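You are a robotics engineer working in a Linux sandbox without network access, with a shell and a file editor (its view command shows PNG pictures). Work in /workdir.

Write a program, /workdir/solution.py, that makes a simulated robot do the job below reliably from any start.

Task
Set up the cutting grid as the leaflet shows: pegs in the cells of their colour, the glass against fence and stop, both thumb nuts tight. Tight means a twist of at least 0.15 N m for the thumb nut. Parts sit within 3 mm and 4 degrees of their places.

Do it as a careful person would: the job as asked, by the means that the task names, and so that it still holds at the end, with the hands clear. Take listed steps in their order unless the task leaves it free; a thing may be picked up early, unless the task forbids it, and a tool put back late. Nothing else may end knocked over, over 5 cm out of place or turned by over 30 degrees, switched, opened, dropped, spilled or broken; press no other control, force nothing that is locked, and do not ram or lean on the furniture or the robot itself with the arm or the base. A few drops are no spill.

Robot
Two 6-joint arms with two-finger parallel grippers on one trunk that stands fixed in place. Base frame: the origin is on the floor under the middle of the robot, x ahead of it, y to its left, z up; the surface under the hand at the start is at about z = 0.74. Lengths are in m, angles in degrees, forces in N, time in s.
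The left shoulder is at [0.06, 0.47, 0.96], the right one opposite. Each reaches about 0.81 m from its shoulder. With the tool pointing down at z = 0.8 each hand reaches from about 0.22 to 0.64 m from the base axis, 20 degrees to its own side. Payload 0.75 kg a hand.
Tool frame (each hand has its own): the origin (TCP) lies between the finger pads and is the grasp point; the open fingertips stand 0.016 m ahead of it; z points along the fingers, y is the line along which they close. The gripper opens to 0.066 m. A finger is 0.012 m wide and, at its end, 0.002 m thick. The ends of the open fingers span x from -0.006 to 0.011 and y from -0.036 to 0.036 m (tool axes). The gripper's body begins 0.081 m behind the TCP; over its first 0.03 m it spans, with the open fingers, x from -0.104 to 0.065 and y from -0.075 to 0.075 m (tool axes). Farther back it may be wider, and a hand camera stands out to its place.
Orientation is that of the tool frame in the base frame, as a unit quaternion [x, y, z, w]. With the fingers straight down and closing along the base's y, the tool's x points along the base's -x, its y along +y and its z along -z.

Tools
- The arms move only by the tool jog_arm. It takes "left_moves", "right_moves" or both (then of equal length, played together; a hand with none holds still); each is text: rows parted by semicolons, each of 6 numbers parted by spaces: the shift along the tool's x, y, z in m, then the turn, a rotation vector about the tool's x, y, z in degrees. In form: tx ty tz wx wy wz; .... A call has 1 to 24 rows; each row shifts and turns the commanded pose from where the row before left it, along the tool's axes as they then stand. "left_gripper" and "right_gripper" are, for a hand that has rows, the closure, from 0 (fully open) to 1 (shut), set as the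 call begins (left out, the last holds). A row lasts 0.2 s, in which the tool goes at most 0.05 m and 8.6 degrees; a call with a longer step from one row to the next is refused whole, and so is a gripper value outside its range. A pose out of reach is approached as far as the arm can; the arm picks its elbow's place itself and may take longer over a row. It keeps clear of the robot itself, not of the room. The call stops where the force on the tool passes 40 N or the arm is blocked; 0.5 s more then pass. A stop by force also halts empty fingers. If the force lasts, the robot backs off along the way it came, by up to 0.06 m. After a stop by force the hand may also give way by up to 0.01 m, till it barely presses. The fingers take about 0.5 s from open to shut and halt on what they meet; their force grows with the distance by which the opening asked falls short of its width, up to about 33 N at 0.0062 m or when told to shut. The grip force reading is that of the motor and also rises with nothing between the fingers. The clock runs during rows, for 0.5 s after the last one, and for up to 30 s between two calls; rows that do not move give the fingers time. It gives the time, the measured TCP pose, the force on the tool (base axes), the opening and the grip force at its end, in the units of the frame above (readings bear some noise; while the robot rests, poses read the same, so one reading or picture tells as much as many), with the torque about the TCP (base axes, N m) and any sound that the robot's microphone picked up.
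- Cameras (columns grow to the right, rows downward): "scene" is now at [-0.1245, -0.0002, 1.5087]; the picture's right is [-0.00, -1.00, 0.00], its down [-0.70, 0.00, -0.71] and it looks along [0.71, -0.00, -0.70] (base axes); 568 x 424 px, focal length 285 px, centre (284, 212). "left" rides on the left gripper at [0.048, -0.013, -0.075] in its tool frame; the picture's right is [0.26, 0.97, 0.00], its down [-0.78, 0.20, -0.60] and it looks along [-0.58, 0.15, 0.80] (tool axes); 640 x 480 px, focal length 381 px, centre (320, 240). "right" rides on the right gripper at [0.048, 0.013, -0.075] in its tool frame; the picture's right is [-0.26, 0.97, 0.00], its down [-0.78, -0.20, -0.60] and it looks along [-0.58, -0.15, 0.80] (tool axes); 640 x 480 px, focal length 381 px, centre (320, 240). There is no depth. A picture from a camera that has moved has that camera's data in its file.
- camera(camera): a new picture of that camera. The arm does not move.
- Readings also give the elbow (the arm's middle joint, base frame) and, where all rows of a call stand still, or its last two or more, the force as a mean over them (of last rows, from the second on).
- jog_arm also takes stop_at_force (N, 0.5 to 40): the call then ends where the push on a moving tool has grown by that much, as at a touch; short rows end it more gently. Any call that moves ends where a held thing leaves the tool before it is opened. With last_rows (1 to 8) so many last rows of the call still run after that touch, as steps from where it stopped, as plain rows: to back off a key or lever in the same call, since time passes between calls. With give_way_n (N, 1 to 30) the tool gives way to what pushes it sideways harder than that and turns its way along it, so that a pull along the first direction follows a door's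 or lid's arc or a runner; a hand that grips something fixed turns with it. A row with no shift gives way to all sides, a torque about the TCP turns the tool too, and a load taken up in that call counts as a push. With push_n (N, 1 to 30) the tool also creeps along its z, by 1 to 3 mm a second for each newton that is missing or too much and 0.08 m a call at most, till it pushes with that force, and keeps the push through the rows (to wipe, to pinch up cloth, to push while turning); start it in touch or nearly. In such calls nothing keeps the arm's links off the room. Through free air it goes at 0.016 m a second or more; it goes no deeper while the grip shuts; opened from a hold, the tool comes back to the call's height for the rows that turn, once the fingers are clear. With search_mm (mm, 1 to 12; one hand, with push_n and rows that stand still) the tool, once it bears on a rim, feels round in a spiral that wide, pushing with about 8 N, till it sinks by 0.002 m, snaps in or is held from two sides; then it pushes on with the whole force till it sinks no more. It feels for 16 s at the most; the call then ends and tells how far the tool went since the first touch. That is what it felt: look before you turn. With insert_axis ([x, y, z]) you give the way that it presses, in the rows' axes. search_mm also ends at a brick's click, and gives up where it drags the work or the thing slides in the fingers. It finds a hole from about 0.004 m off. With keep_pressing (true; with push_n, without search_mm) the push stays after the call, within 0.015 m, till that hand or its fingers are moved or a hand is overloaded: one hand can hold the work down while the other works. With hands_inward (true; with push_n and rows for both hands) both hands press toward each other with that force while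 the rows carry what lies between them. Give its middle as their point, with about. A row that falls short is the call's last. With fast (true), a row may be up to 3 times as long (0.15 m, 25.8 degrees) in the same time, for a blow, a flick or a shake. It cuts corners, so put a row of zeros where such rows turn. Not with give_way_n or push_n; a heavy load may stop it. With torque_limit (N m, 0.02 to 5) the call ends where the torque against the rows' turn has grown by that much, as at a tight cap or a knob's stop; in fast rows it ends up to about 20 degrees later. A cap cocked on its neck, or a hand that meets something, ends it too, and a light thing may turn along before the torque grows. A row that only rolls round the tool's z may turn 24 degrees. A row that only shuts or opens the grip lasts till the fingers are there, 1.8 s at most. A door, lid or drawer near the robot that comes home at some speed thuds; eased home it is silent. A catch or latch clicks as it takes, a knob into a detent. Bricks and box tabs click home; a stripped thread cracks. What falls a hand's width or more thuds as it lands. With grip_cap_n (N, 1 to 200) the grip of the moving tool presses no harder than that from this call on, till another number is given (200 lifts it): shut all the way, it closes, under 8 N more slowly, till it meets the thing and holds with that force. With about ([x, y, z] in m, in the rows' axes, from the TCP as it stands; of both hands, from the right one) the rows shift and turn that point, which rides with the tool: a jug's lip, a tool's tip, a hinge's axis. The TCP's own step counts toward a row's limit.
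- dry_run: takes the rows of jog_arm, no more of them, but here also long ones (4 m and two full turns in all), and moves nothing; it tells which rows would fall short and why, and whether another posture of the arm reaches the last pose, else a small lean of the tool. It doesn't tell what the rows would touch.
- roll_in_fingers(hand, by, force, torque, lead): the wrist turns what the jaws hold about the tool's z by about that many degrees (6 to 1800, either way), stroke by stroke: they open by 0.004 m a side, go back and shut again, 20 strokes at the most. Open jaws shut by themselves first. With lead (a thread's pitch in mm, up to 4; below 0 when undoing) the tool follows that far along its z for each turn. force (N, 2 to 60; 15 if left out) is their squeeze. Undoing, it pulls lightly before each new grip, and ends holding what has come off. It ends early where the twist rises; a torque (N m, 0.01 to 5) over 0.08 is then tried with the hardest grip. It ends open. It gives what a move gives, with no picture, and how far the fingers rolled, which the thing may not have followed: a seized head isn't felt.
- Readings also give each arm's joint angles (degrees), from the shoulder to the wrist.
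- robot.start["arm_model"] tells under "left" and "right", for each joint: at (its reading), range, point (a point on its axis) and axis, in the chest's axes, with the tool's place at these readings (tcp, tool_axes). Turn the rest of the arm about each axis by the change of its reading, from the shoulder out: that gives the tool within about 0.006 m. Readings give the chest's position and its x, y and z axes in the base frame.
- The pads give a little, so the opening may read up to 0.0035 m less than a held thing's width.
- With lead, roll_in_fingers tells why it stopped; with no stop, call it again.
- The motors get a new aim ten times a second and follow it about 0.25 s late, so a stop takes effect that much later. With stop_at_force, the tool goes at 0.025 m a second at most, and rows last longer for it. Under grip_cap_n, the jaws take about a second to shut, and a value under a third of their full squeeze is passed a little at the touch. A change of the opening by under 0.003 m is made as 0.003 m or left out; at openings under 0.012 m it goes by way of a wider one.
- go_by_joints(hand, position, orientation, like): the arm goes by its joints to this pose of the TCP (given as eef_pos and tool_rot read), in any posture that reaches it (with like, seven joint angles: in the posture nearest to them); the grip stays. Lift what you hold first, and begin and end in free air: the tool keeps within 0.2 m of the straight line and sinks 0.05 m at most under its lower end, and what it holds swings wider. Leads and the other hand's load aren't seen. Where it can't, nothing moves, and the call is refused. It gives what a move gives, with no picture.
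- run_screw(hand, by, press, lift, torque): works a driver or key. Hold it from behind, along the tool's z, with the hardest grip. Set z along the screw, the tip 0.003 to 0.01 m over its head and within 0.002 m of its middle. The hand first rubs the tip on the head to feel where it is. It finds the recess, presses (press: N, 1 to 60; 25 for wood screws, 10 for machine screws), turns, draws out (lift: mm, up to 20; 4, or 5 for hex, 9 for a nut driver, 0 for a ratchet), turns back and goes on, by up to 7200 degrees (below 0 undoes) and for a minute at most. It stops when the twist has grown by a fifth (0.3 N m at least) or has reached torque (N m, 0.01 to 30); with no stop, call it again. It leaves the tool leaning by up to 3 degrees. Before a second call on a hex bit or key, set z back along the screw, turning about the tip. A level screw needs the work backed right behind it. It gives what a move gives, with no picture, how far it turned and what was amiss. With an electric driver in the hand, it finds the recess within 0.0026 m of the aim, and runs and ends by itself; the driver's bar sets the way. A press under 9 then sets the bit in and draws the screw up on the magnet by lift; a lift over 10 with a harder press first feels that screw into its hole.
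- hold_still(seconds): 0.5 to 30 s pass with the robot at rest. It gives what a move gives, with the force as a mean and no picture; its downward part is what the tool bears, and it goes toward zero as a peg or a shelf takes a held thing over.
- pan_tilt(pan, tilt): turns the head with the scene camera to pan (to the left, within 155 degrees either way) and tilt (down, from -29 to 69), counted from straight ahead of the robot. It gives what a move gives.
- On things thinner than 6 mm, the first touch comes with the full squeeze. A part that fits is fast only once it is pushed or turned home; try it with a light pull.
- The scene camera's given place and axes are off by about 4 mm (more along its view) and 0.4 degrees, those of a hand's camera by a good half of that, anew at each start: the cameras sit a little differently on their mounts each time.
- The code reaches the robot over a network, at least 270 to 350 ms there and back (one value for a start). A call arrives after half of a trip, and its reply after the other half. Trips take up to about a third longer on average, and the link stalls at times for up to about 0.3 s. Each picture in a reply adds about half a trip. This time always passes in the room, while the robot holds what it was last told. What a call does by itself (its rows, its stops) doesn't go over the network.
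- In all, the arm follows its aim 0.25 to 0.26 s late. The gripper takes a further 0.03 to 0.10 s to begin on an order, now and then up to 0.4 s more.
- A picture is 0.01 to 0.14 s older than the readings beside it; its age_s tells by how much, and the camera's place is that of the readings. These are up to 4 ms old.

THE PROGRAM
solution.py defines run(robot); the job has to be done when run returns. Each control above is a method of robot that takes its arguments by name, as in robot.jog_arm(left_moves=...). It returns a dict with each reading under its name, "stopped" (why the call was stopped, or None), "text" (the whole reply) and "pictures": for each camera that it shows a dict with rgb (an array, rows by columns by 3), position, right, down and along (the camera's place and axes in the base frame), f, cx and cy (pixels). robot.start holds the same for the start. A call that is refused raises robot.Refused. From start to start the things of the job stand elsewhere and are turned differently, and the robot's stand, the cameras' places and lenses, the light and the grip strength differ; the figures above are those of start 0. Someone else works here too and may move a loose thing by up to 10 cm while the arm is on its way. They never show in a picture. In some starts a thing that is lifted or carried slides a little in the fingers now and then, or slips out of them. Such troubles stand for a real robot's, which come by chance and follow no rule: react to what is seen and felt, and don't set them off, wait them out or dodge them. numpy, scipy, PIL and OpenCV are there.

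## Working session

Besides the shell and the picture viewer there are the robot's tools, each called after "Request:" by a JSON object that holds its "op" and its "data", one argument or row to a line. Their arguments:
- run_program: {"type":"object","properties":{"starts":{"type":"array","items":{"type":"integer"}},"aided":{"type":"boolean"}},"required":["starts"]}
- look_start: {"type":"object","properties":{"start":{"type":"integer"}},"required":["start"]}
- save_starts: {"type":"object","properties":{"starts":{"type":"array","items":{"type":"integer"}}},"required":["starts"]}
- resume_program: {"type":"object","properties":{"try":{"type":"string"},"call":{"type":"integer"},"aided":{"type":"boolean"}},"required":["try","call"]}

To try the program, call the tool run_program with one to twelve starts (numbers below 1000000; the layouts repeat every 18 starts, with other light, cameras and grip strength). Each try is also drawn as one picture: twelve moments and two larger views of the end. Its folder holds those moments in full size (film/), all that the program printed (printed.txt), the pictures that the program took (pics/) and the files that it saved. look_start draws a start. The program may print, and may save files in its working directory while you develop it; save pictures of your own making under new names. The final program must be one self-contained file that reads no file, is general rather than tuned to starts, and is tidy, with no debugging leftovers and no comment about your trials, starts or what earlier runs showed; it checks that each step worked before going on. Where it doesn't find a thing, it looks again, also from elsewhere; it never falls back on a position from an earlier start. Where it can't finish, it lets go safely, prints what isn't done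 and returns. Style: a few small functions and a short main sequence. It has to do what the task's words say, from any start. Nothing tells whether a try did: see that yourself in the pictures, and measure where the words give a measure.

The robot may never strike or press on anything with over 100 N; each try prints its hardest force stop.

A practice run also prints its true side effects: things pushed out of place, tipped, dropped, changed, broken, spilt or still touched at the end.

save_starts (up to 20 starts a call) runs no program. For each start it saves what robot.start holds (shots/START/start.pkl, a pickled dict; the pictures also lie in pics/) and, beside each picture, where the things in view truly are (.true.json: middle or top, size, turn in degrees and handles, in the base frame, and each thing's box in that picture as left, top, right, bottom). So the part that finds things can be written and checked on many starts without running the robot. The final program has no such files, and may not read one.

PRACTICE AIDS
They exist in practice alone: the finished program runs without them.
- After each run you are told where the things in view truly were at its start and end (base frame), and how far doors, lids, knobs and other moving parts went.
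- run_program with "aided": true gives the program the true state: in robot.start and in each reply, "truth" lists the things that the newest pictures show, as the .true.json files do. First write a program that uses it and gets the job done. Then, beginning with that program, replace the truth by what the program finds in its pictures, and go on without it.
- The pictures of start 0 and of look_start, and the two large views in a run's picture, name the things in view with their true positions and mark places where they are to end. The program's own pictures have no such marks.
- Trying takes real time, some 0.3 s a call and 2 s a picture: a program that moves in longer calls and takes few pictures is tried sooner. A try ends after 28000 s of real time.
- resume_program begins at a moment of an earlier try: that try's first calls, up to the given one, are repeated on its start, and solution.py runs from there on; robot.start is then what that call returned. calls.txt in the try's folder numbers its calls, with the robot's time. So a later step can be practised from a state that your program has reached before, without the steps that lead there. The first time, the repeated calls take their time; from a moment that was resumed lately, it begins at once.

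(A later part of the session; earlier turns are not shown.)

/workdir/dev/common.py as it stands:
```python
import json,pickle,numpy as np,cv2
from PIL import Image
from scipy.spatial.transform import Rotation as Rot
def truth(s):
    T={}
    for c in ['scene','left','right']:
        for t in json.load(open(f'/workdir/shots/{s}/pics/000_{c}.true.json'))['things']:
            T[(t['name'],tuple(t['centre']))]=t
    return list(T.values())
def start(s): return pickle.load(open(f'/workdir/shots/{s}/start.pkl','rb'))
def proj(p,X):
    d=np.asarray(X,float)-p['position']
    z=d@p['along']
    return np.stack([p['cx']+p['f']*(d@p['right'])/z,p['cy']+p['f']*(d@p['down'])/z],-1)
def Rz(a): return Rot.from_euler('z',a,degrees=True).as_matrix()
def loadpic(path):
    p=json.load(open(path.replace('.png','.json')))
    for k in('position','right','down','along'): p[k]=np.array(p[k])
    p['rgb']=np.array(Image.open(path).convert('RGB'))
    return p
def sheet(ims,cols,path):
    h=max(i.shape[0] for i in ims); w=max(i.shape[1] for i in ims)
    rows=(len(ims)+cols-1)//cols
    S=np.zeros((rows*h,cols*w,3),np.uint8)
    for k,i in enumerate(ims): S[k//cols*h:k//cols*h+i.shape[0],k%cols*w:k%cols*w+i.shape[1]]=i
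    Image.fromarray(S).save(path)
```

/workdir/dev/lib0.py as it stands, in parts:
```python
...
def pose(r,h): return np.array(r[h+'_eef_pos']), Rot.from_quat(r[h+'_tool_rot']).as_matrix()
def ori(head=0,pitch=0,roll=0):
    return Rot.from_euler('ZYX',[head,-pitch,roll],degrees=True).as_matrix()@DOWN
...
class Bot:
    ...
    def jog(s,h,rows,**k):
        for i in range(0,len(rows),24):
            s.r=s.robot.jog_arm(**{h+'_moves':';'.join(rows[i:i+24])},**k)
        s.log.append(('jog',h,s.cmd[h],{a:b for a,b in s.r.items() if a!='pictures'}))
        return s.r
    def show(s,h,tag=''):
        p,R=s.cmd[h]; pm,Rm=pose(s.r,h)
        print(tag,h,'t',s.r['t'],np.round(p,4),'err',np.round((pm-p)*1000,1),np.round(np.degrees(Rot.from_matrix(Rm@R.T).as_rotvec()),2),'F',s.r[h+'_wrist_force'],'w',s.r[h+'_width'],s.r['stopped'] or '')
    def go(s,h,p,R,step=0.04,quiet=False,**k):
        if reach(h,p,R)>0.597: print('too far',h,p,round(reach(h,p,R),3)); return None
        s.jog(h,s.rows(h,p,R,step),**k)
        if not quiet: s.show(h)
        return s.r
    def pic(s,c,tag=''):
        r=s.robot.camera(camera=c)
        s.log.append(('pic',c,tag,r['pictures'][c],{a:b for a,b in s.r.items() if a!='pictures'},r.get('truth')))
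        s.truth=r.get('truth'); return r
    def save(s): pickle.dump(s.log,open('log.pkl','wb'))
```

```bash
cd /workdir/dev; cat > t6.py <<'EOF'
from common import *; from kin import *
np.set_printoptions(suppress=True,linewidth=200,precision=2)
st=start(0); K={h:Kin(st,h) for h in('left','right')}
for run,h,sl in(('004','left',slice(-60,None)),('004','left',slice(0,27)),('005','right',slice(None))):
    L=pickle.load(open(f'../runs/{run}_start0/log.pkl','rb')); A=[];B=[];B2=[];B3=[]
    for e in L:
        if e[0]!='jog' or e[1]!=h: continue
        _,h,cmd,r=e; k=K[h]; qm=k.ik(Tr(r,h),qr(r,h)); qc=k.ik(T_(*cmd),qm); T,P,Ax=k.fk(qm,True)
        F=np.array(r[h+'_wrist_force']); M=np.array(r[h+'_ft_torque'])
        A.append(np.degrees(qc-qm)); B.append(-k.jac(qm).T@np.r_[F,M]); B2.append(-np.r_[np.cross(Ax[:3],P[4]-P[:3])@F,Ax[3:]@M])
    A=np.array(A)[sl]
    for nm,B in(('tcp',B),('wrist',B2)):
        B=np.array(B)[sl]; X=np.c_[A,np.ones(len(A))]; C=np.linalg.lstsq(X,B,rcond=None)[0]
        print(run,h,nm); print(np.c_[C.T,(B-X@C).std(0),B.std(0)])
EOF
python3 t6.py
```

```text
004 left tcp
[[ 2.19 -0.05 -0.21  0.76 -0.07 -0.86  0.25  0.24  0.3 ]
 [ 1.59  0.86  4.08  0.32  1.15 -1.61  0.74  0.36  1.43]
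 [ 3.07 -0.76  7.69  1.72  3.38 -3.07  1.9   0.76  2.96]
 [ 0.77 -0.   -0.11  0.5  -0.05 -0.19  0.23  0.09  0.12]
 [ 1.85 -0.97  4.05  0.99  2.45 -1.81  0.98  0.41  1.71]
 [-0.01  0.01  0.02  0.22  0.02  0.13  0.11  0.02  0.04]]
004 left wrist
[[ 2.16 -0.03 -0.23  0.98 -0.07 -0.7   0.36  0.24  0.32]
 [-0.25  1.82  0.03 -0.67 -1.29  0.2  -0.24  0.24  1.25]
 [ 1.22  0.2   3.64  0.73  0.93 -1.26  0.92  0.37  1.35]
 [ 0.    0.01 -0.    0.15 -0.02  0.05  0.1   0.02  0.03]
 [ 0.2  -0.03 -0.28 -0.19  0.49 -0.14 -0.19  0.09  0.22]
 [-0.01  0.01  0.02  0.22  0.02  0.13  0.11  0.02  0.04]]
004 left tcp
[[ 0.36  0.24  0.8   0.27  1.07  0.21  0.21  0.47  0.54]
 [ 1.22  0.57  2.41 -1.05  0.57 -0.18 -0.58  0.48  1.1 ]
 [ 3.29 -1.19  5.45 -1.87  3.16 -0.63 -0.56  0.95  3.59]
 [ 0.37 -0.11 -0.22 -0.03 -0.28 -0.21 -0.03  0.14  0.16]
 [ 2.52 -1.34  2.59 -1.21  1.89 -0.51 -0.76  0.68  2.4 ]
 [-0.11  0.02  0.01  0.04  0.02  0.1  -0.    0.02  0.03]]
004 left wrist
[[ 1.06  0.06  0.31  0.15  0.51 -0.17  0.03  0.22  0.29]
 [-1.23  1.88 -0.18  0.14 -1.29  0.27  0.16  0.39  1.8 ]
 [ 0.84  0.12  2.86 -0.68  1.3  -0.18  0.18  0.5   1.37]
 [-0.17 -0.01 -0.07  0.   -0.12  0.03  0.    0.05  0.07]
 [-0.21 -0.05 -0.13  0.13  0.35  0.03  0.02  0.11  0.19]
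 [-0.11  0.02  0.01  0.04  0.02  0.1  -0.    0.02  0.03]]
005 right tcp
[[ 0.86  0.05 -0.29  0.81 -0.27  0.85 -0.02  0.47  0.6 ]
 [-0.23  1.1   2.51 -0.2   0.37  0.04 -0.19  0.59  1.93]
 [-2.34 -0.21  5.67  0.75  2.    1.18 -0.11  0.98  2.29]
 [-0.1  -0.01 -0.17 -0.21 -0.26 -0.11 -0.06  0.26  0.28]
 [-1.39 -0.61  2.57  0.54  1.16  0.86 -0.14  0.61  1.23]
 [-0.01 -0.01  0.01  0.07 -0.01  0.03  0.01  0.04  0.04]]
005 right wrist
[[ 0.87  0.04 -0.29  0.15 -0.3  -0.06 -0.03  0.23  0.31]
 [ 1.1   1.59 -0.1  -0.74 -0.74 -0.81 -0.12  0.5   2.05]
 [-1.02  0.27  3.07  0.21  0.9   0.33 -0.04  0.5   1.37]
 [-0.03 -0.01  0.    0.06 -0.02 -0.    0.01  0.06  0.07]
 [ 0.07 -0.07 -0.3  -0.04  0.18 -0.    0.02  0.1   0.28]
 [-0.01 -0.01  0.01  0.07 -0.01  0.03  0.01  0.04  0.04]]
```

```bash
cd /workdir; cat > solution.py <<'EOF'
import sys; sys.path.insert(0,'/workdir/dev')
from lib0 import *
def run(robot):
    b=Bot(robot)
    b.go('right',[0.3,-0.45,1.0],ori())
    h='left'; R=ori(-45)
    for p in ([0.42,0.24,0.95],[0.42,0.24,0.85]):
        b.r=robot.go_by_joints(hand=h,position=p,orientation=Rot.from_matrix(R).as_quat().tolist()); b.cmd[h]=(np.array(p),R); b.show(h,'gbj')
    print(b.r['text'][-500:])
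    b.go(h,[0.42,0.24,0.85],R,left_gripper=1); b.go(h,[0.42,0.235,0.752],R)
    for i in range(12):
        b.go(h,[0.42,0.225-0.01*i,0.752],R,step=.005)
        if b.r['stopped']: break
    b.pic('left','push')
    p,R=pose(b.r,h); b.go(h,b.cmd[h][0]+[0,0.03,.1],R)
    b.save()
EOF
```

```text
(no output)
```

Request:
{"op": "run_program", "data": {
  "starts": [0],
  "aided": true
}}

```text
start 0: the program ran to its end; ended at 13 s after 9 calls; force stops 1, the hardest at 40 N; side effects: none; picture: runs/006_start0/film.png
truly, at the start (base frame, m): waffle cutting grid middle [0.442, 0.059, 0.748], turned -89.0 degrees; squaring fence middle [0.465, 0.409, 0.752], turned 10.0 degrees; glass stop middle [0.401, 0.3, 0.753], turned 136.0 degrees; bar foot middle [0.291, 0.423, 0.757], turned 175.0 degrees; bar foot middle [0.347, -0.175, 0.757], turned -10.0 degrees; long teal glass strip middle [0.567, 0.329, 0.759], turned -92.0 degrees; guide bar middle [0.464, -0.308, 0.747], turned -58.0 degrees; thumb nut middle [0.53, -0.143, 0.748], turned -130.0 degrees; thumb nut middle [0.587, -0.15, 0.748], turned -90.0 degrees; strip rest middle [0.567, 0.329, 0.749], turned -92.0 degrees
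truly, at the end (base frame, m): waffle cutting grid middle [0.442, 0.059, 0.748], turned -89.0 degrees; squaring fence middle [0.465, 0.409, 0.752], turned 10.0 degrees; glass stop middle [0.401, 0.3, 0.753], turned 136.0 degrees; bar foot middle [0.291, 0.423, 0.757], turned 175.0 degrees; bar foot middle [0.347, -0.175, 0.757], turned -10.0 degrees; long teal glass strip middle [0.567, 0.329, 0.759], turned -92.0 degrees; guide bar middle [0.464, -0.308, 0.747], turned -58.0 degrees; thumb nut middle [0.53, -0.143, 0.748], turned -130.0 degrees; thumb nut middle [0.587, -0.15, 0.748], turned -90.0 degrees; strip rest middle [0.567, 0.329, 0.749], turned -92.0 degrees; cutting grid leaflet middle [0.749, 0.125, 0.873], turned -81.0 degrees
 right t 2.1 [ 0.3  -0.45  1.  ] err [ 1.2  2.  -2.5] [0.34 1.03 0.23] F [8.7, 0.6, 3.6] w 0.066 
gbj left t 3.9 [0.42 0.24 0.95] err [ -1.6  -1.1 -17. ] [1.3  1.94 0.08] F [12.4, -8.2, 0.4] w 0.066 
gbj left t 5.2 [0.42 0.24 0.85] err [-0.4 -0.1  0.1] [0.19 0.17 0.08] F [1.7, -2.0, 3.7] w 0.066 
23.6, 0.0, 98.9, 0.0, 57.7, -12.3]
left_elbow: [0.2068, 0.376, 1.2111]
right_eef_pos: [0.3003, -0.4493, 0.997]
right_tool_rot: [-0.001, 1.0, 0.004, -0.009]
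right_wrist_force: [7.6, 1.2, 1.2]
right_ft_torque: [-0.11, 0.22, 0.01]
right_width: 0.066
right_gripper_force: 0.2
right_joint angles: [4.4, -20.2, 0.0, 122.8, 0.6, 78.5, 4.2]
right_elbow: [0.012, -0.4739, 1.262]
chest position: [0.0, 0.0002, 0.9598]
chest axes: [[1.0, 0.0, 0.0], [0.0, 1.0, 0.0], [0.0, 0.0, 1.0]]
head pan, tilt: [-0.1, 44.6]
 left t 6.6 [0.42 0.24 0.85] err [-1.2  0.2 -2.8] [0.28 0.38 0.08] F [-3.6, 1.8, 1.3] w 0.0 
 left t 8.1 [0.42  0.235 0.752] err [0.4 2.4 3.7] [ 0.43  0.44 -0.03] F [0.1, 2.9, 21.1] w 0.0 
 left t 9.3 [0.42  0.225 0.752] err [ 0.4 12.4  3.7] [0.69 0.46 0.18] F [-15.4, 17.6, 20.6] w 0.0 
 left t 10.9 [0.42  0.215 0.752] err [ 3.4 17.2  3.8] [1.3  0.45 0.69] F [5.2, -2.5, 1.6] w 0.0099 stopped in row 3 (left hand): the force on the tool passed its limit at 40 N (the readings are from after the stop); the commanded pose is now the measured one
 left t 12.8 [0.42  0.245 0.852] err [-1.6 16.7 -9.1] [1.7  2.02 0.99] F [-0.2, -0.8, -5.6] w 0.0
```

```bash
cd /workdir; cat > solution.py <<'EOF'
import sys; sys.path.insert(0,'/workdir/dev')
from lib0 import *
def run(robot):
    b=Bot(robot)
    b.go('right',[0.3,-0.45,1.0],ori())
    h='left'; R=ori(-45)
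    for p in ([0.42,0.24,0.95],[0.42,0.24,0.85]):
        b.r=robot.go_by_joints(hand=h,position=p,orientation=Rot.from_matrix(R).as_quat().tolist()); b.cmd[h]=(np.array(p),R); b.show(h,'gbj')
    b.go(h,[0.42,0.24,0.85],R,left_gripper=1); b.go(h,[0.42,0.24,0.775],R)
    for z in list(np.arange(.77,.7459,-.002))+list(np.arange(.75,.785,.004)):
        b.go(h,[0.42,0.24,z],R)
        if b.r['stopped']: b.cmd[h]=pose(b.r,h)
    b.go(h,[0.42,0.235,0.762],R)
    for i in range(24):
        b.go(h,[0.42,0.225-0.004*i,0.762],R,step=.005)
        if b.r['stopped']: b.cmd[h]=pose(b.r,h); break
    b.pic('left','push')
    p,R=pose(b.r,h); b.go(h,b.cmd[h][0]+[0,0.03,.1],R)
    b.save()
EOF
```

```text
(no output)
```

Request:
{"op": "run_program", "data": {
  "starts": [0],
  "aided": true
}}

```text
start 0: the program ran to its end; ended at 58 s after 54 calls; force stops 1, the hardest at 42 N; side effects: none; picture: runs/007_start0/film.png
truly, at the start (base frame, m): waffle cutting grid middle [0.442, 0.059, 0.748], turned -89.0 degrees; squaring fence middle [0.465, 0.409, 0.752], turned 10.0 degrees; glass stop middle [0.401, 0.3, 0.753], turned 136.0 degrees; bar foot middle [0.291, 0.423, 0.757], turned 175.0 degrees; bar foot middle [0.347, -0.175, 0.757], turned -10.0 degrees; long teal glass strip middle [0.567, 0.329, 0.759], turned -92.0 degrees; guide bar middle [0.464, -0.308, 0.747], turned -58.0 degrees; thumb nut middle [0.53, -0.143, 0.748], turned -130.0 degrees; thumb nut middle [0.587, -0.15, 0.748], turned -90.0 degrees; strip rest middle [0.567, 0.329, 0.749], turned -92.0 degrees
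truly, at the end (base frame, m): waffle cutting grid middle [0.359, 0.01, 0.748], turned -95.0 degrees; squaring fence middle [0.465, 0.409, 0.752], turned 10.0 degrees; glass stop middle [0.401, 0.3, 0.753], turned 136.0 degrees; bar foot middle [0.291, 0.423, 0.757], turned 175.0 degrees; bar foot middle [0.347, -0.175, 0.757], turned -10.0 degrees; long teal glass strip middle [0.567, 0.329, 0.759], turned -92.0 degrees; guide bar middle [0.464, -0.308, 0.747], turned -58.0 degrees; thumb nut middle [0.53, -0.143, 0.748], turned -130.0 degrees; thumb nut middle [0.587, -0.15, 0.748], turned -90.0 degrees; strip rest middle [0.567, 0.329, 0.749], turned -92.0 degrees; cutting grid leaflet middle [0.749, 0.125, 0.873], turned -81.0 degrees
 -0.03] F [-11.0, 9.6, 14.2] w 0.0 
 left t 32.7 [0.42  0.225 0.762] err [2.5 3.7 9.8] [-0.37 -0.59  0.23] F [-9.4, 10.7, 11.2] w 0.0 
 left t 33.7 [0.42  0.221 0.762] err [2.7 3.6 9.9] [-0.37 -0.59  0.08] F [-9.5, 11.7, 11.0] w 0.0 
 left t 34.7 [0.42  0.217 0.762] err [2.7 3.9 9.8] [-0.37 -0.59  0.23] F [-10.3, 12.6, 12.2] w 0.0004 
 left t 35.7 [0.42  0.213 0.762] err [-0.2  4.1  5.9] [-0.13 -0.32  0.08] F [-9.8, 10.7, 6.8] w 0.0 
 left t 36.7 [0.42  0.209 0.762] err [0.5 4.4 6.4] [-0.13 -0.32  0.23] F [-8.8, 10.9, 6.6] w 0.0 
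 left t 37.7 [0.42  0.205 0.762] err [1.5 4.4 6.5] [-0.13 -0.32  0.23] F [-9.7, 11.6, 7.1] w 0.0 
 left t 38.7 [0.42  0.201 0.762] err [1.5 4.9 6.4] [-0.13 -0.32  0.23] F [-8.3, 11.9, 8.0] w 0.0 
 left t 39.7 [0.42  0.197 0.762] err [2.1 5.  6.1] [-0.28 -0.38  0.33] F [-8.7, 11.4, 6.1] w 0.0 
 left t 40.7 [0.42  0.193 0.762] err [1.5 4.4 6.5] [-0.13 -0.32  0.23] F [-8.9, 11.0, 6.7] w 0.0 
 left t 41.7 [0.42  0.189 0.762] err [1.7 5.1 6.2] [-0.13 -0.32  0.23] F [-8.2, 12.0, 4.9] w 0.0 
 left t 42.7 [0.42  0.185 0.762] err [2.  4.5 6.2] [-0.13 -0.32  0.23] F [-9.3, 11.6, 7.8] w 0.0 
 left t 43.7 [0.42  0.181 0.762] err [2.  5.2 6. ] [-0.18 -0.42  0.23] F [-8.9, 12.3, 7.3] w 0.0 
 left t 44.7 [0.42  0.177 0.762] err [1.7 5.  6.1] [-0.03 -0.36  0.23] F [-9.6, 10.5, 5.9] w 0.0 
 left t 45.7 [0.42  0.173 0.762] err [2.2 5.7 6.2] [-0.03 -0.36  0.23] F [-10.0, 11.5, 6.3] w 0.0 
 left t 46.7 [0.42  0.169 0.762] err [2.5 4.8 5.9] [-0.03 -0.36  0.23] F [-9.1, 12.4, 5.0] w 0.0 
 left t 47.7 [0.42  0.165 0.762] err [2.5 5.3 6.2] [-0.03 -0.36  0.23] F [-9.4, 11.9, 6.2] w 0.0 
 left t 48.7 [0.42  0.161 0.762] err [2.1 5.1 6.2] [-0.03 -0.36  0.23] F [-7.7, 11.7, 3.3] w 0.0 
 left t 49.7 [0.42  0.157 0.762] err [2.2 4.6 6.3] [-0.18 -0.42  0.23] F [-9.3, 12.1, 6.8] w 0.0 
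 left t 50.7 [0.42  0.153 0.762] err [2.5 5.8 6.2] [-0.13 -0.32  0.23] F [-8.7, 11.9, 6.2] w 0.0 
 left t 51.7 [0.42  0.149 0.762] err [2.3 5.7 6. ] [-0.13 -0.32  0.23] F [-9.7, 12.9, 6.2] w 0.0 
 left t 52.7 [0.42  0.145 0.762] err [2.5 5.5 5.9] [-0.13 -0.32  0.23] F [-9.7, 12.6, 6.0] w 0.0 
 left t 53.8 [0.42  0.141 0.762] err [2.8 5.5 6. ] [-0.13 -0.32  0.33] F [-9.2, 12.9, 6.5] w 0.0 
 left t 54.8 [0.42  0.137 0.762] err [3.3 5.5 6. ] [-0.13 -0.32  0.33] F [-9.5, 12.8, 6.4] w 0.0 
 left t 55.8 [0.42  0.133 0.762] err [2.9 5.6 6.1] [-0.13 -0.32  0.33] F [-9.3, 12.3, 6.6] w 0.0 
 left t 57.6 [0.42  0.163 0.862] err [ -1.4  -0.3 -12.2] [0.95 1.1  0.  ] F [9.8, -9.1, -3.3] w 0.0
```

```bash
cd /workdir; cut -c1-125 runs/007_start0/printed.txt | head -32
```

```text
 right t 2.1 [ 0.3  -0.45  1.  ] err [ 1.2  2.  -2.5] [0.34 1.03 0.23] F [8.7, 0.6, 3.6] w 0.066 
gbj left t 3.9 [0.42 0.24 0.95] err [ -1.6  -1.1 -17. ] [1.3  1.94 0.08] F [12.4, -8.2, 0.4] w 0.066 
gbj left t 5.2 [0.42 0.24 0.85] err [-0.4 -0.1  0.1] [0.19 0.17 0.08] F [1.7, -2.0, 3.7] w 0.066 
 left t 6.6 [0.42 0.24 0.85] err [-1.2  0.2 -2.8] [0.28 0.38 0.08] F [-3.6, 1.8, 1.3] w 0.0 
 left t 7.8 [0.42  0.24  0.775] err [-0.8  0.8  0.3] [0.39 0.34 0.08] F [2.6, -2.3, 3.7] w 0.0 
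 left t 8.9 [0.42 0.24 0.77] err [-1.   1.1  1.7] [0.39 0.34 0.23] F [-2.1, 1.8, 11.0] w 0.0 
 left t 9.9 [0.42  0.24  0.768] err [-0.8  1.1  3.6] [0.39 0.34 0.23] F [-4.8, 4.0, 16.3] w 0.0 
 left t 10.9 [0.42  0.24  0.766] err [-0.7  1.1  5.6] [0.39 0.34 0.23] F [-6.0, 4.3, 20.3] w 0.0 
 left t 11.9 [0.42  0.24  0.764] err [-0.6  1.   7.6] [0.24 0.27 0.23] F [-6.6, 5.5, 22.8] w 0.0 
 left t 12.9 [0.42  0.24  0.762] err [-0.2  0.7  9.6] [0.19 0.17 0.08] F [-8.6, 5.8, 25.1] w 0.0 
 left t 14.1 [0.42 0.24 0.76] err [ 1.   0.  11.6] [-0.04 -0.11 -0.03] F [-5.9, 4.5, 31.9] w 0.0 
 left t 15.1 [0.42  0.24  0.758] err [ 1.8 -0.4 13.5] [-0.18 -0.42 -0.03] F [-5.9, 4.1, 33.4] w 0.0 
 left t 16.1 [0.42  0.24  0.756] err [ 2.1 -0.5 15.5] [-0.22 -0.53 -0.03] F [-7.6, 6.6, 37.5] w 0.0 
 left t 17.4 [0.42  0.24  0.754] err [ 4.5  0.1 17.8] [-0.29 -1.   -0.03] F [1.0, 2.2, 1.5] w 0.0097 stopped in row 1 (left h
 left t 18.5 [0.42  0.24  0.752] err [ 5.1 -1.8 19.6] [-0.68 -1.33 -0.18] F [-7.4, 6.8, 25.2] w 0.0 
 left t 19.5 [0.42 0.24 0.75] err [ 5.6 -2.1 21.5] [-0.76 -1.55 -0.07] F [-9.1, 8.3, 30.9] w 0.0 
 left t 20.5 [0.42  0.24  0.748] err [ 6.5 -2.6 23.5] [-0.96 -1.71 -0.18] F [-6.7, 6.7, 34.2] w 0.0001 
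 left t 21.5 [0.42  0.24  0.746] err [ 6.9 -2.9 25.5] [-1.15 -1.88 -0.18] F [-9.0, 8.4, 36.1] w 0.0001 
 left t 22.5 [0.42 0.24 0.75] err [ 6.9 -3.  21.5] [-1.15 -1.88 -0.18] F [-10.9, 8.3, 29.6] w 0.0001 
 left t 23.4 [0.42  0.24  0.754] err [ 6.8 -3.1 17.6] [-1.15 -1.88 -0.18] F [-5.2, 4.8, 22.9] w 0.0 
 left t 24.5 [0.42  0.24  0.758] err [ 6.6 -3.2 13.6] [-1.06 -1.67 -0.18] F [-1.4, 2.5, 14.8] w 0.0 
 left t 25.5 [0.42  0.24  0.762] err [ 6.5 -3.3  9.7] [-1.06 -1.67 -0.07] F [2.0, 0.3, 7.4] w 0.0 
 left t 26.5 [0.42  0.24  0.766] err [ 4.1 -2.5  5.7] [-0.65 -0.97 -0.07] F [2.6, -1.0, 4.0] w 0.0 
 left t 27.5 [0.42 0.24 0.77] err [ 1.9 -1.6  1.7] [-0.47 -0.55 -0.13] F [5.3, -1.8, 1.0] w 0.0 
 left t 28.5 [0.42  0.24  0.774] err [-0.2 -0.7 -2.2] [-0.11  0.04 -0.13] F [3.4, -2.8, -2.7] w 0.0 
 left t 29.5 [0.42  0.24  0.778] err [-2.2  0.5 -6.4] [ 0.26  0.64 -0.03] F [4.0, -2.9, -4.2] w 0.0 
 left t 30.5 [0.42  0.24  0.782] err [ -3.7   1.5 -10. ] [ 0.59  1.12 -0.07] F [6.1, -2.4, -5.9] w 0.0 
 left t 31.5 [0.42  0.235 0.762] err [-0.9  2.5  9.6] [-0.11  0.04 -0.03] F [-11.0, 9.6, 14.2] w 0.0 
 left t 32.7 [0.42  0.225 0.762] err [2.5 3.7 9.8] [-0.37 -0.59  0.23] F [-9.4, 10.7, 11.2] w 0.0 
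 left t 33.7 [0.42  0.221 0.762] err [2.7 3.6 9.9] [-0.37 -0.59  0.08] F [-9.5, 11.7, 11.0] w 0.0 
 left t 34.7 [0.42  0.217 0.762] err [2.7 3.9 9.8] [-0.37 -0.59  0.23] F [-10.3, 12.6, 12.2] w 0.0004 
 left t 35.7 [0.42  0.213 0.762] err [-0.2  4.1  5.9] [-0.13 -0.32  0.08] F [-9.8, 10.7, 6.8] w 0.0 
```

```bash
cd /workdir/dev; python3 -c "
from common import *
import glob
fs=sorted(glob.glob('../runs/007_start0/film/*.png')); print(fs)
ims=[np.array(Image.open(f).convert('RGB'))[150:330,110:410] for f in fs]
sheet([cv2.resize(i,None,fx=1.3,fy=1.3) for i in ims],4,'v.png')"
```

```text
['../runs/007_start0/film/00_0s.png', '../runs/007_start0/film/01_5s.png', '../runs/007_start0/film/02_11s.png', '../runs/007_start0/film/03_16s.png', '../runs/007_start0/film/04_21s.png', '../runs/007_start0/film/05_27s.png', '../runs/007_start0/film/06_33s.png', '../runs/007_start0/film/07_39s.png', '../runs/007_start0/film/08_44s.png', '../runs/007_start0/film/09_49s.png', '../runs/007_start0/film/10_54s.png', '../runs/007_start0/film/11_58s.png']
```

View /workdir/dev/v.png

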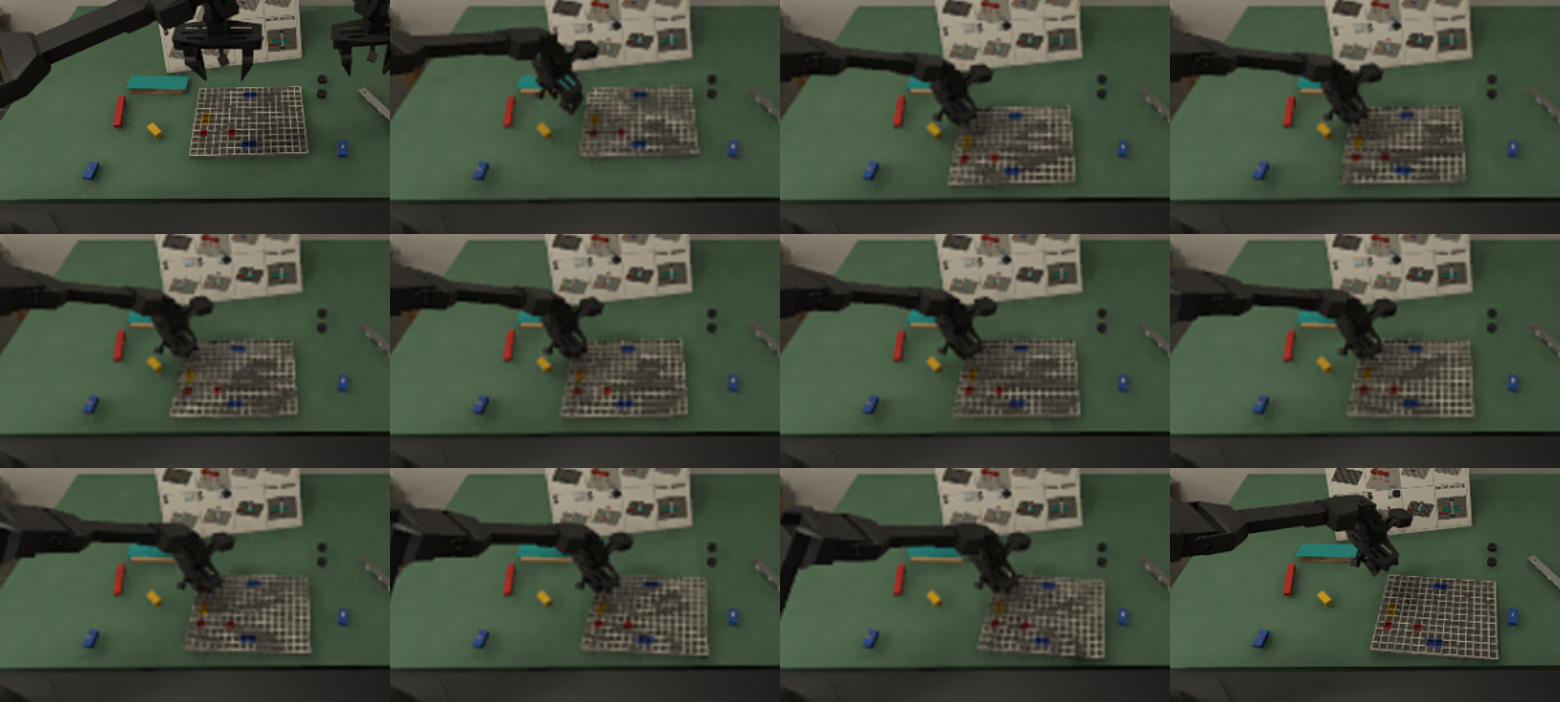

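Request:
{"op": "save_starts", "data": {
  "starts": [18,19,20,21,22,23,24,25,26,27,28,29,30,31,32,33,34,35,36,37]
}}

```text
shots/18: start.pkl, pics/000_scene.true.json, pics/000_right.true.json, pics/000_left.true.json
shots/19: start.pkl, pics/000_scene.true.json, pics/000_right.true.json, pics/000_left.true.json
shots/20: start.pkl, pics/000_scene.true.json, pics/000_right.true.json, pics/000_left.true.json
shots/21: start.pkl, pics/000_scene.true.json, pics/000_right.true.json, pics/000_left.true.json
shots/22: start.pkl, pics/000_scene.true.json, pics/000_right.true.json, pics/000_left.true.json
shots/23: start.pkl, pics/000_scene.true.json, pics/000_right.true.json, pics/000_left.true.json
shots/24: start.pkl, pics/000_scene.true.json, pics/000_right.true.json, pics/000_left.true.json
shots/25: start.pkl, pics/000_scene.true.json, pics/000_right.true.json, pics/000_left.true.json
shots/26: start.pkl, pics/000_scene.true.json, pics/000_right.true.json, pics/000_left.true.json
shots/27: start.pkl, pics/000_scene.true.json, pics/000_right.true.json, pics/000_left.true.json
shots/28: start.pkl, pics/000_scene.true.json, pics/000_right.true.json, pics/000_left.true.json
shots/29: start.pkl, pics/000_scene.true.json, pics/000_right.true.json, pics/000_left.true.json
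shots/30: start.pkl, pics/000_scene.true.json, pics/000_right.true.json, pics/000_left.true.json
shots/31: start.pkl, pics/000_scene.true.json, pics/000_right.true.json, pics/000_left.true.json
shots/32: start.pkl, pics/000_scene.true.json, pics/000_right.true.json, pics/000_left.true.json
shots/33: start.pkl, pics/000_scene.true.json, pics/000_right.true.json, pics/000_left.true.json
shots/34: start.pkl, pics/000_scene.true.json, pics/000_right.true.json, pics/000_left.true.json
shots/35: start.pkl, pics/000_scene.true.json, pics/000_right.true.json, pics/000_left.true.json
shots/36: start.pkl, pics/000_scene.true.json, pics/000_right.true.json, pics/000_left.true.json
shots/37: start.pkl, pics/000_scene.true.json, pics/000_right.true.json, pics/000_left.true.json
```

Request:
{"op": "save_starts", "data": {
  "starts": [38,39,40,41,42,43,44,45,46,47,48,49,50,51,52,53]
}}

```text
shots/38: start.pkl, pics/000_scene.true.json, pics/000_right.true.json, pics/000_left.true.json
shots/39: start.pkl, pics/000_scene.true.json, pics/000_right.true.json, pics/000_left.true.json
shots/40: start.pkl, pics/000_scene.true.json, pics/000_right.true.json, pics/000_left.true.json
shots/41: start.pkl, pics/000_scene.true.json, pics/000_right.true.json, pics/000_left.true.json
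shots/42: start.pkl, pics/000_scene.true.json, pics/000_right.true.json, pics/000_left.true.json
shots/43: start.pkl, pics/000_scene.true.json, pics/000_right.true.json, pics/000_left.true.json
shots/44: start.pkl, pics/000_scene.true.json, pics/000_right.true.json, pics/000_left.true.json
shots/45: start.pkl, pics/000_scene.true.json, pics/000_right.true.json, pics/000_left.true.json
shots/46: start.pkl, pics/000_scene.true.json, pics/000_right.true.json, pics/000_left.true.json
shots/47: start.pkl, pics/000_scene.true.json, pics/000_right.true.json, pics/000_left.true.json
shots/48: start.pkl, pics/000_scene.true.json, pics/000_right.true.json, pics/000_left.true.json
shots/49: start.pkl, pics/000_scene.true.json, pics/000_right.true.json, pics/000_left.true.json
shots/50: start.pkl, pics/000_scene.true.json, pics/000_right.true.json, pics/000_left.true.json
shots/51: start.pkl, pics/000_scene.true.json, pics/000_right.true.json, pics/000_left.true.json
shots/52: start.pkl, pics/000_scene.true.json, pics/000_right.true.json, pics/000_left.true.json
shots/53: start.pkl, pics/000_scene.true.json, pics/000_right.true.json, pics/000_left.true.json
```

```bash
cd /workdir/dev
cat > t7.py <<'EOF'
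from common import *
np.set_printoptions(suppress=True,linewidth=200,precision=2)
from collections import defaultdict
A=defaultdict(list); ims=[]
for s in range(54):
    st=start(s); p=st['pictures']['scene']
    x,y=np.meshgrid(np.arange(.9,.1,-.002),np.arange(.7,-.7,-.002),indexing='ij')
    uv=proj(p,np.stack([x,y,0*x+.74],-1)).astype(np.float32)-.5
    im=cv2.remap(p['rgb'],uv[...,0],uv[...,1],cv2.INTER_LINEAR)
    m=(x>.28)&(x<.6)&(abs(y)<.45); tab=np.median(im[m],0)
    A['table'].append(np.r_[np.log(tab/tab[1])[[0,2]],tab[1]])
    if s<18:
        for xx in np.arange(.2,.81,.1): cv2.line(im,(0,int((.9-xx)/.002)),(12,int((.9-xx)/.002)),(255,255,0))
        cv2.putText(im,str(s),(20,24),0,0.9,(255,255,0),2); ims.append(cv2.resize(im,None,fx=.66,fy=.66,interpolation=cv2.INTER_AREA))
    for h in('left','right'):
        r=st['pictures'][h]['rgb'].astype(float)+1; g=(r[...,1]>r[...,2]*1.1)&(r[...,1]>r[...,0]*1.0)&(r[...,1]>35); t=np.median(r[g],0); A[h].append(np.r_[np.log(t/t[1])[[0,2]],t[1]])
for k,v in A.items(): print(k,np.percentile(v,[0,5,50,95,100],axis=0).T)
sheet(ims,4,'v.png')
EOF
python3 t7.py
```

```text
table [[ -0.33  -0.31  -0.25  -0.16  -0.07]
 [ -0.37  -0.33  -0.25  -0.17  -0.16]
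 [ 71.    73.3   87.   102.35 123.  ]]
left [[ -0.36  -0.33  -0.26  -0.19  -0.17]
 [ -0.38  -0.32  -0.26  -0.19  -0.15]
 [ 79.    82.65 101.   123.   128.  ]]
right [[ -0.38  -0.34  -0.27  -0.22  -0.18]
 [ -0.37  -0.34  -0.27  -0.18  -0.16]
 [ 69.    75.    91.5  110.35 121.  ]]
```

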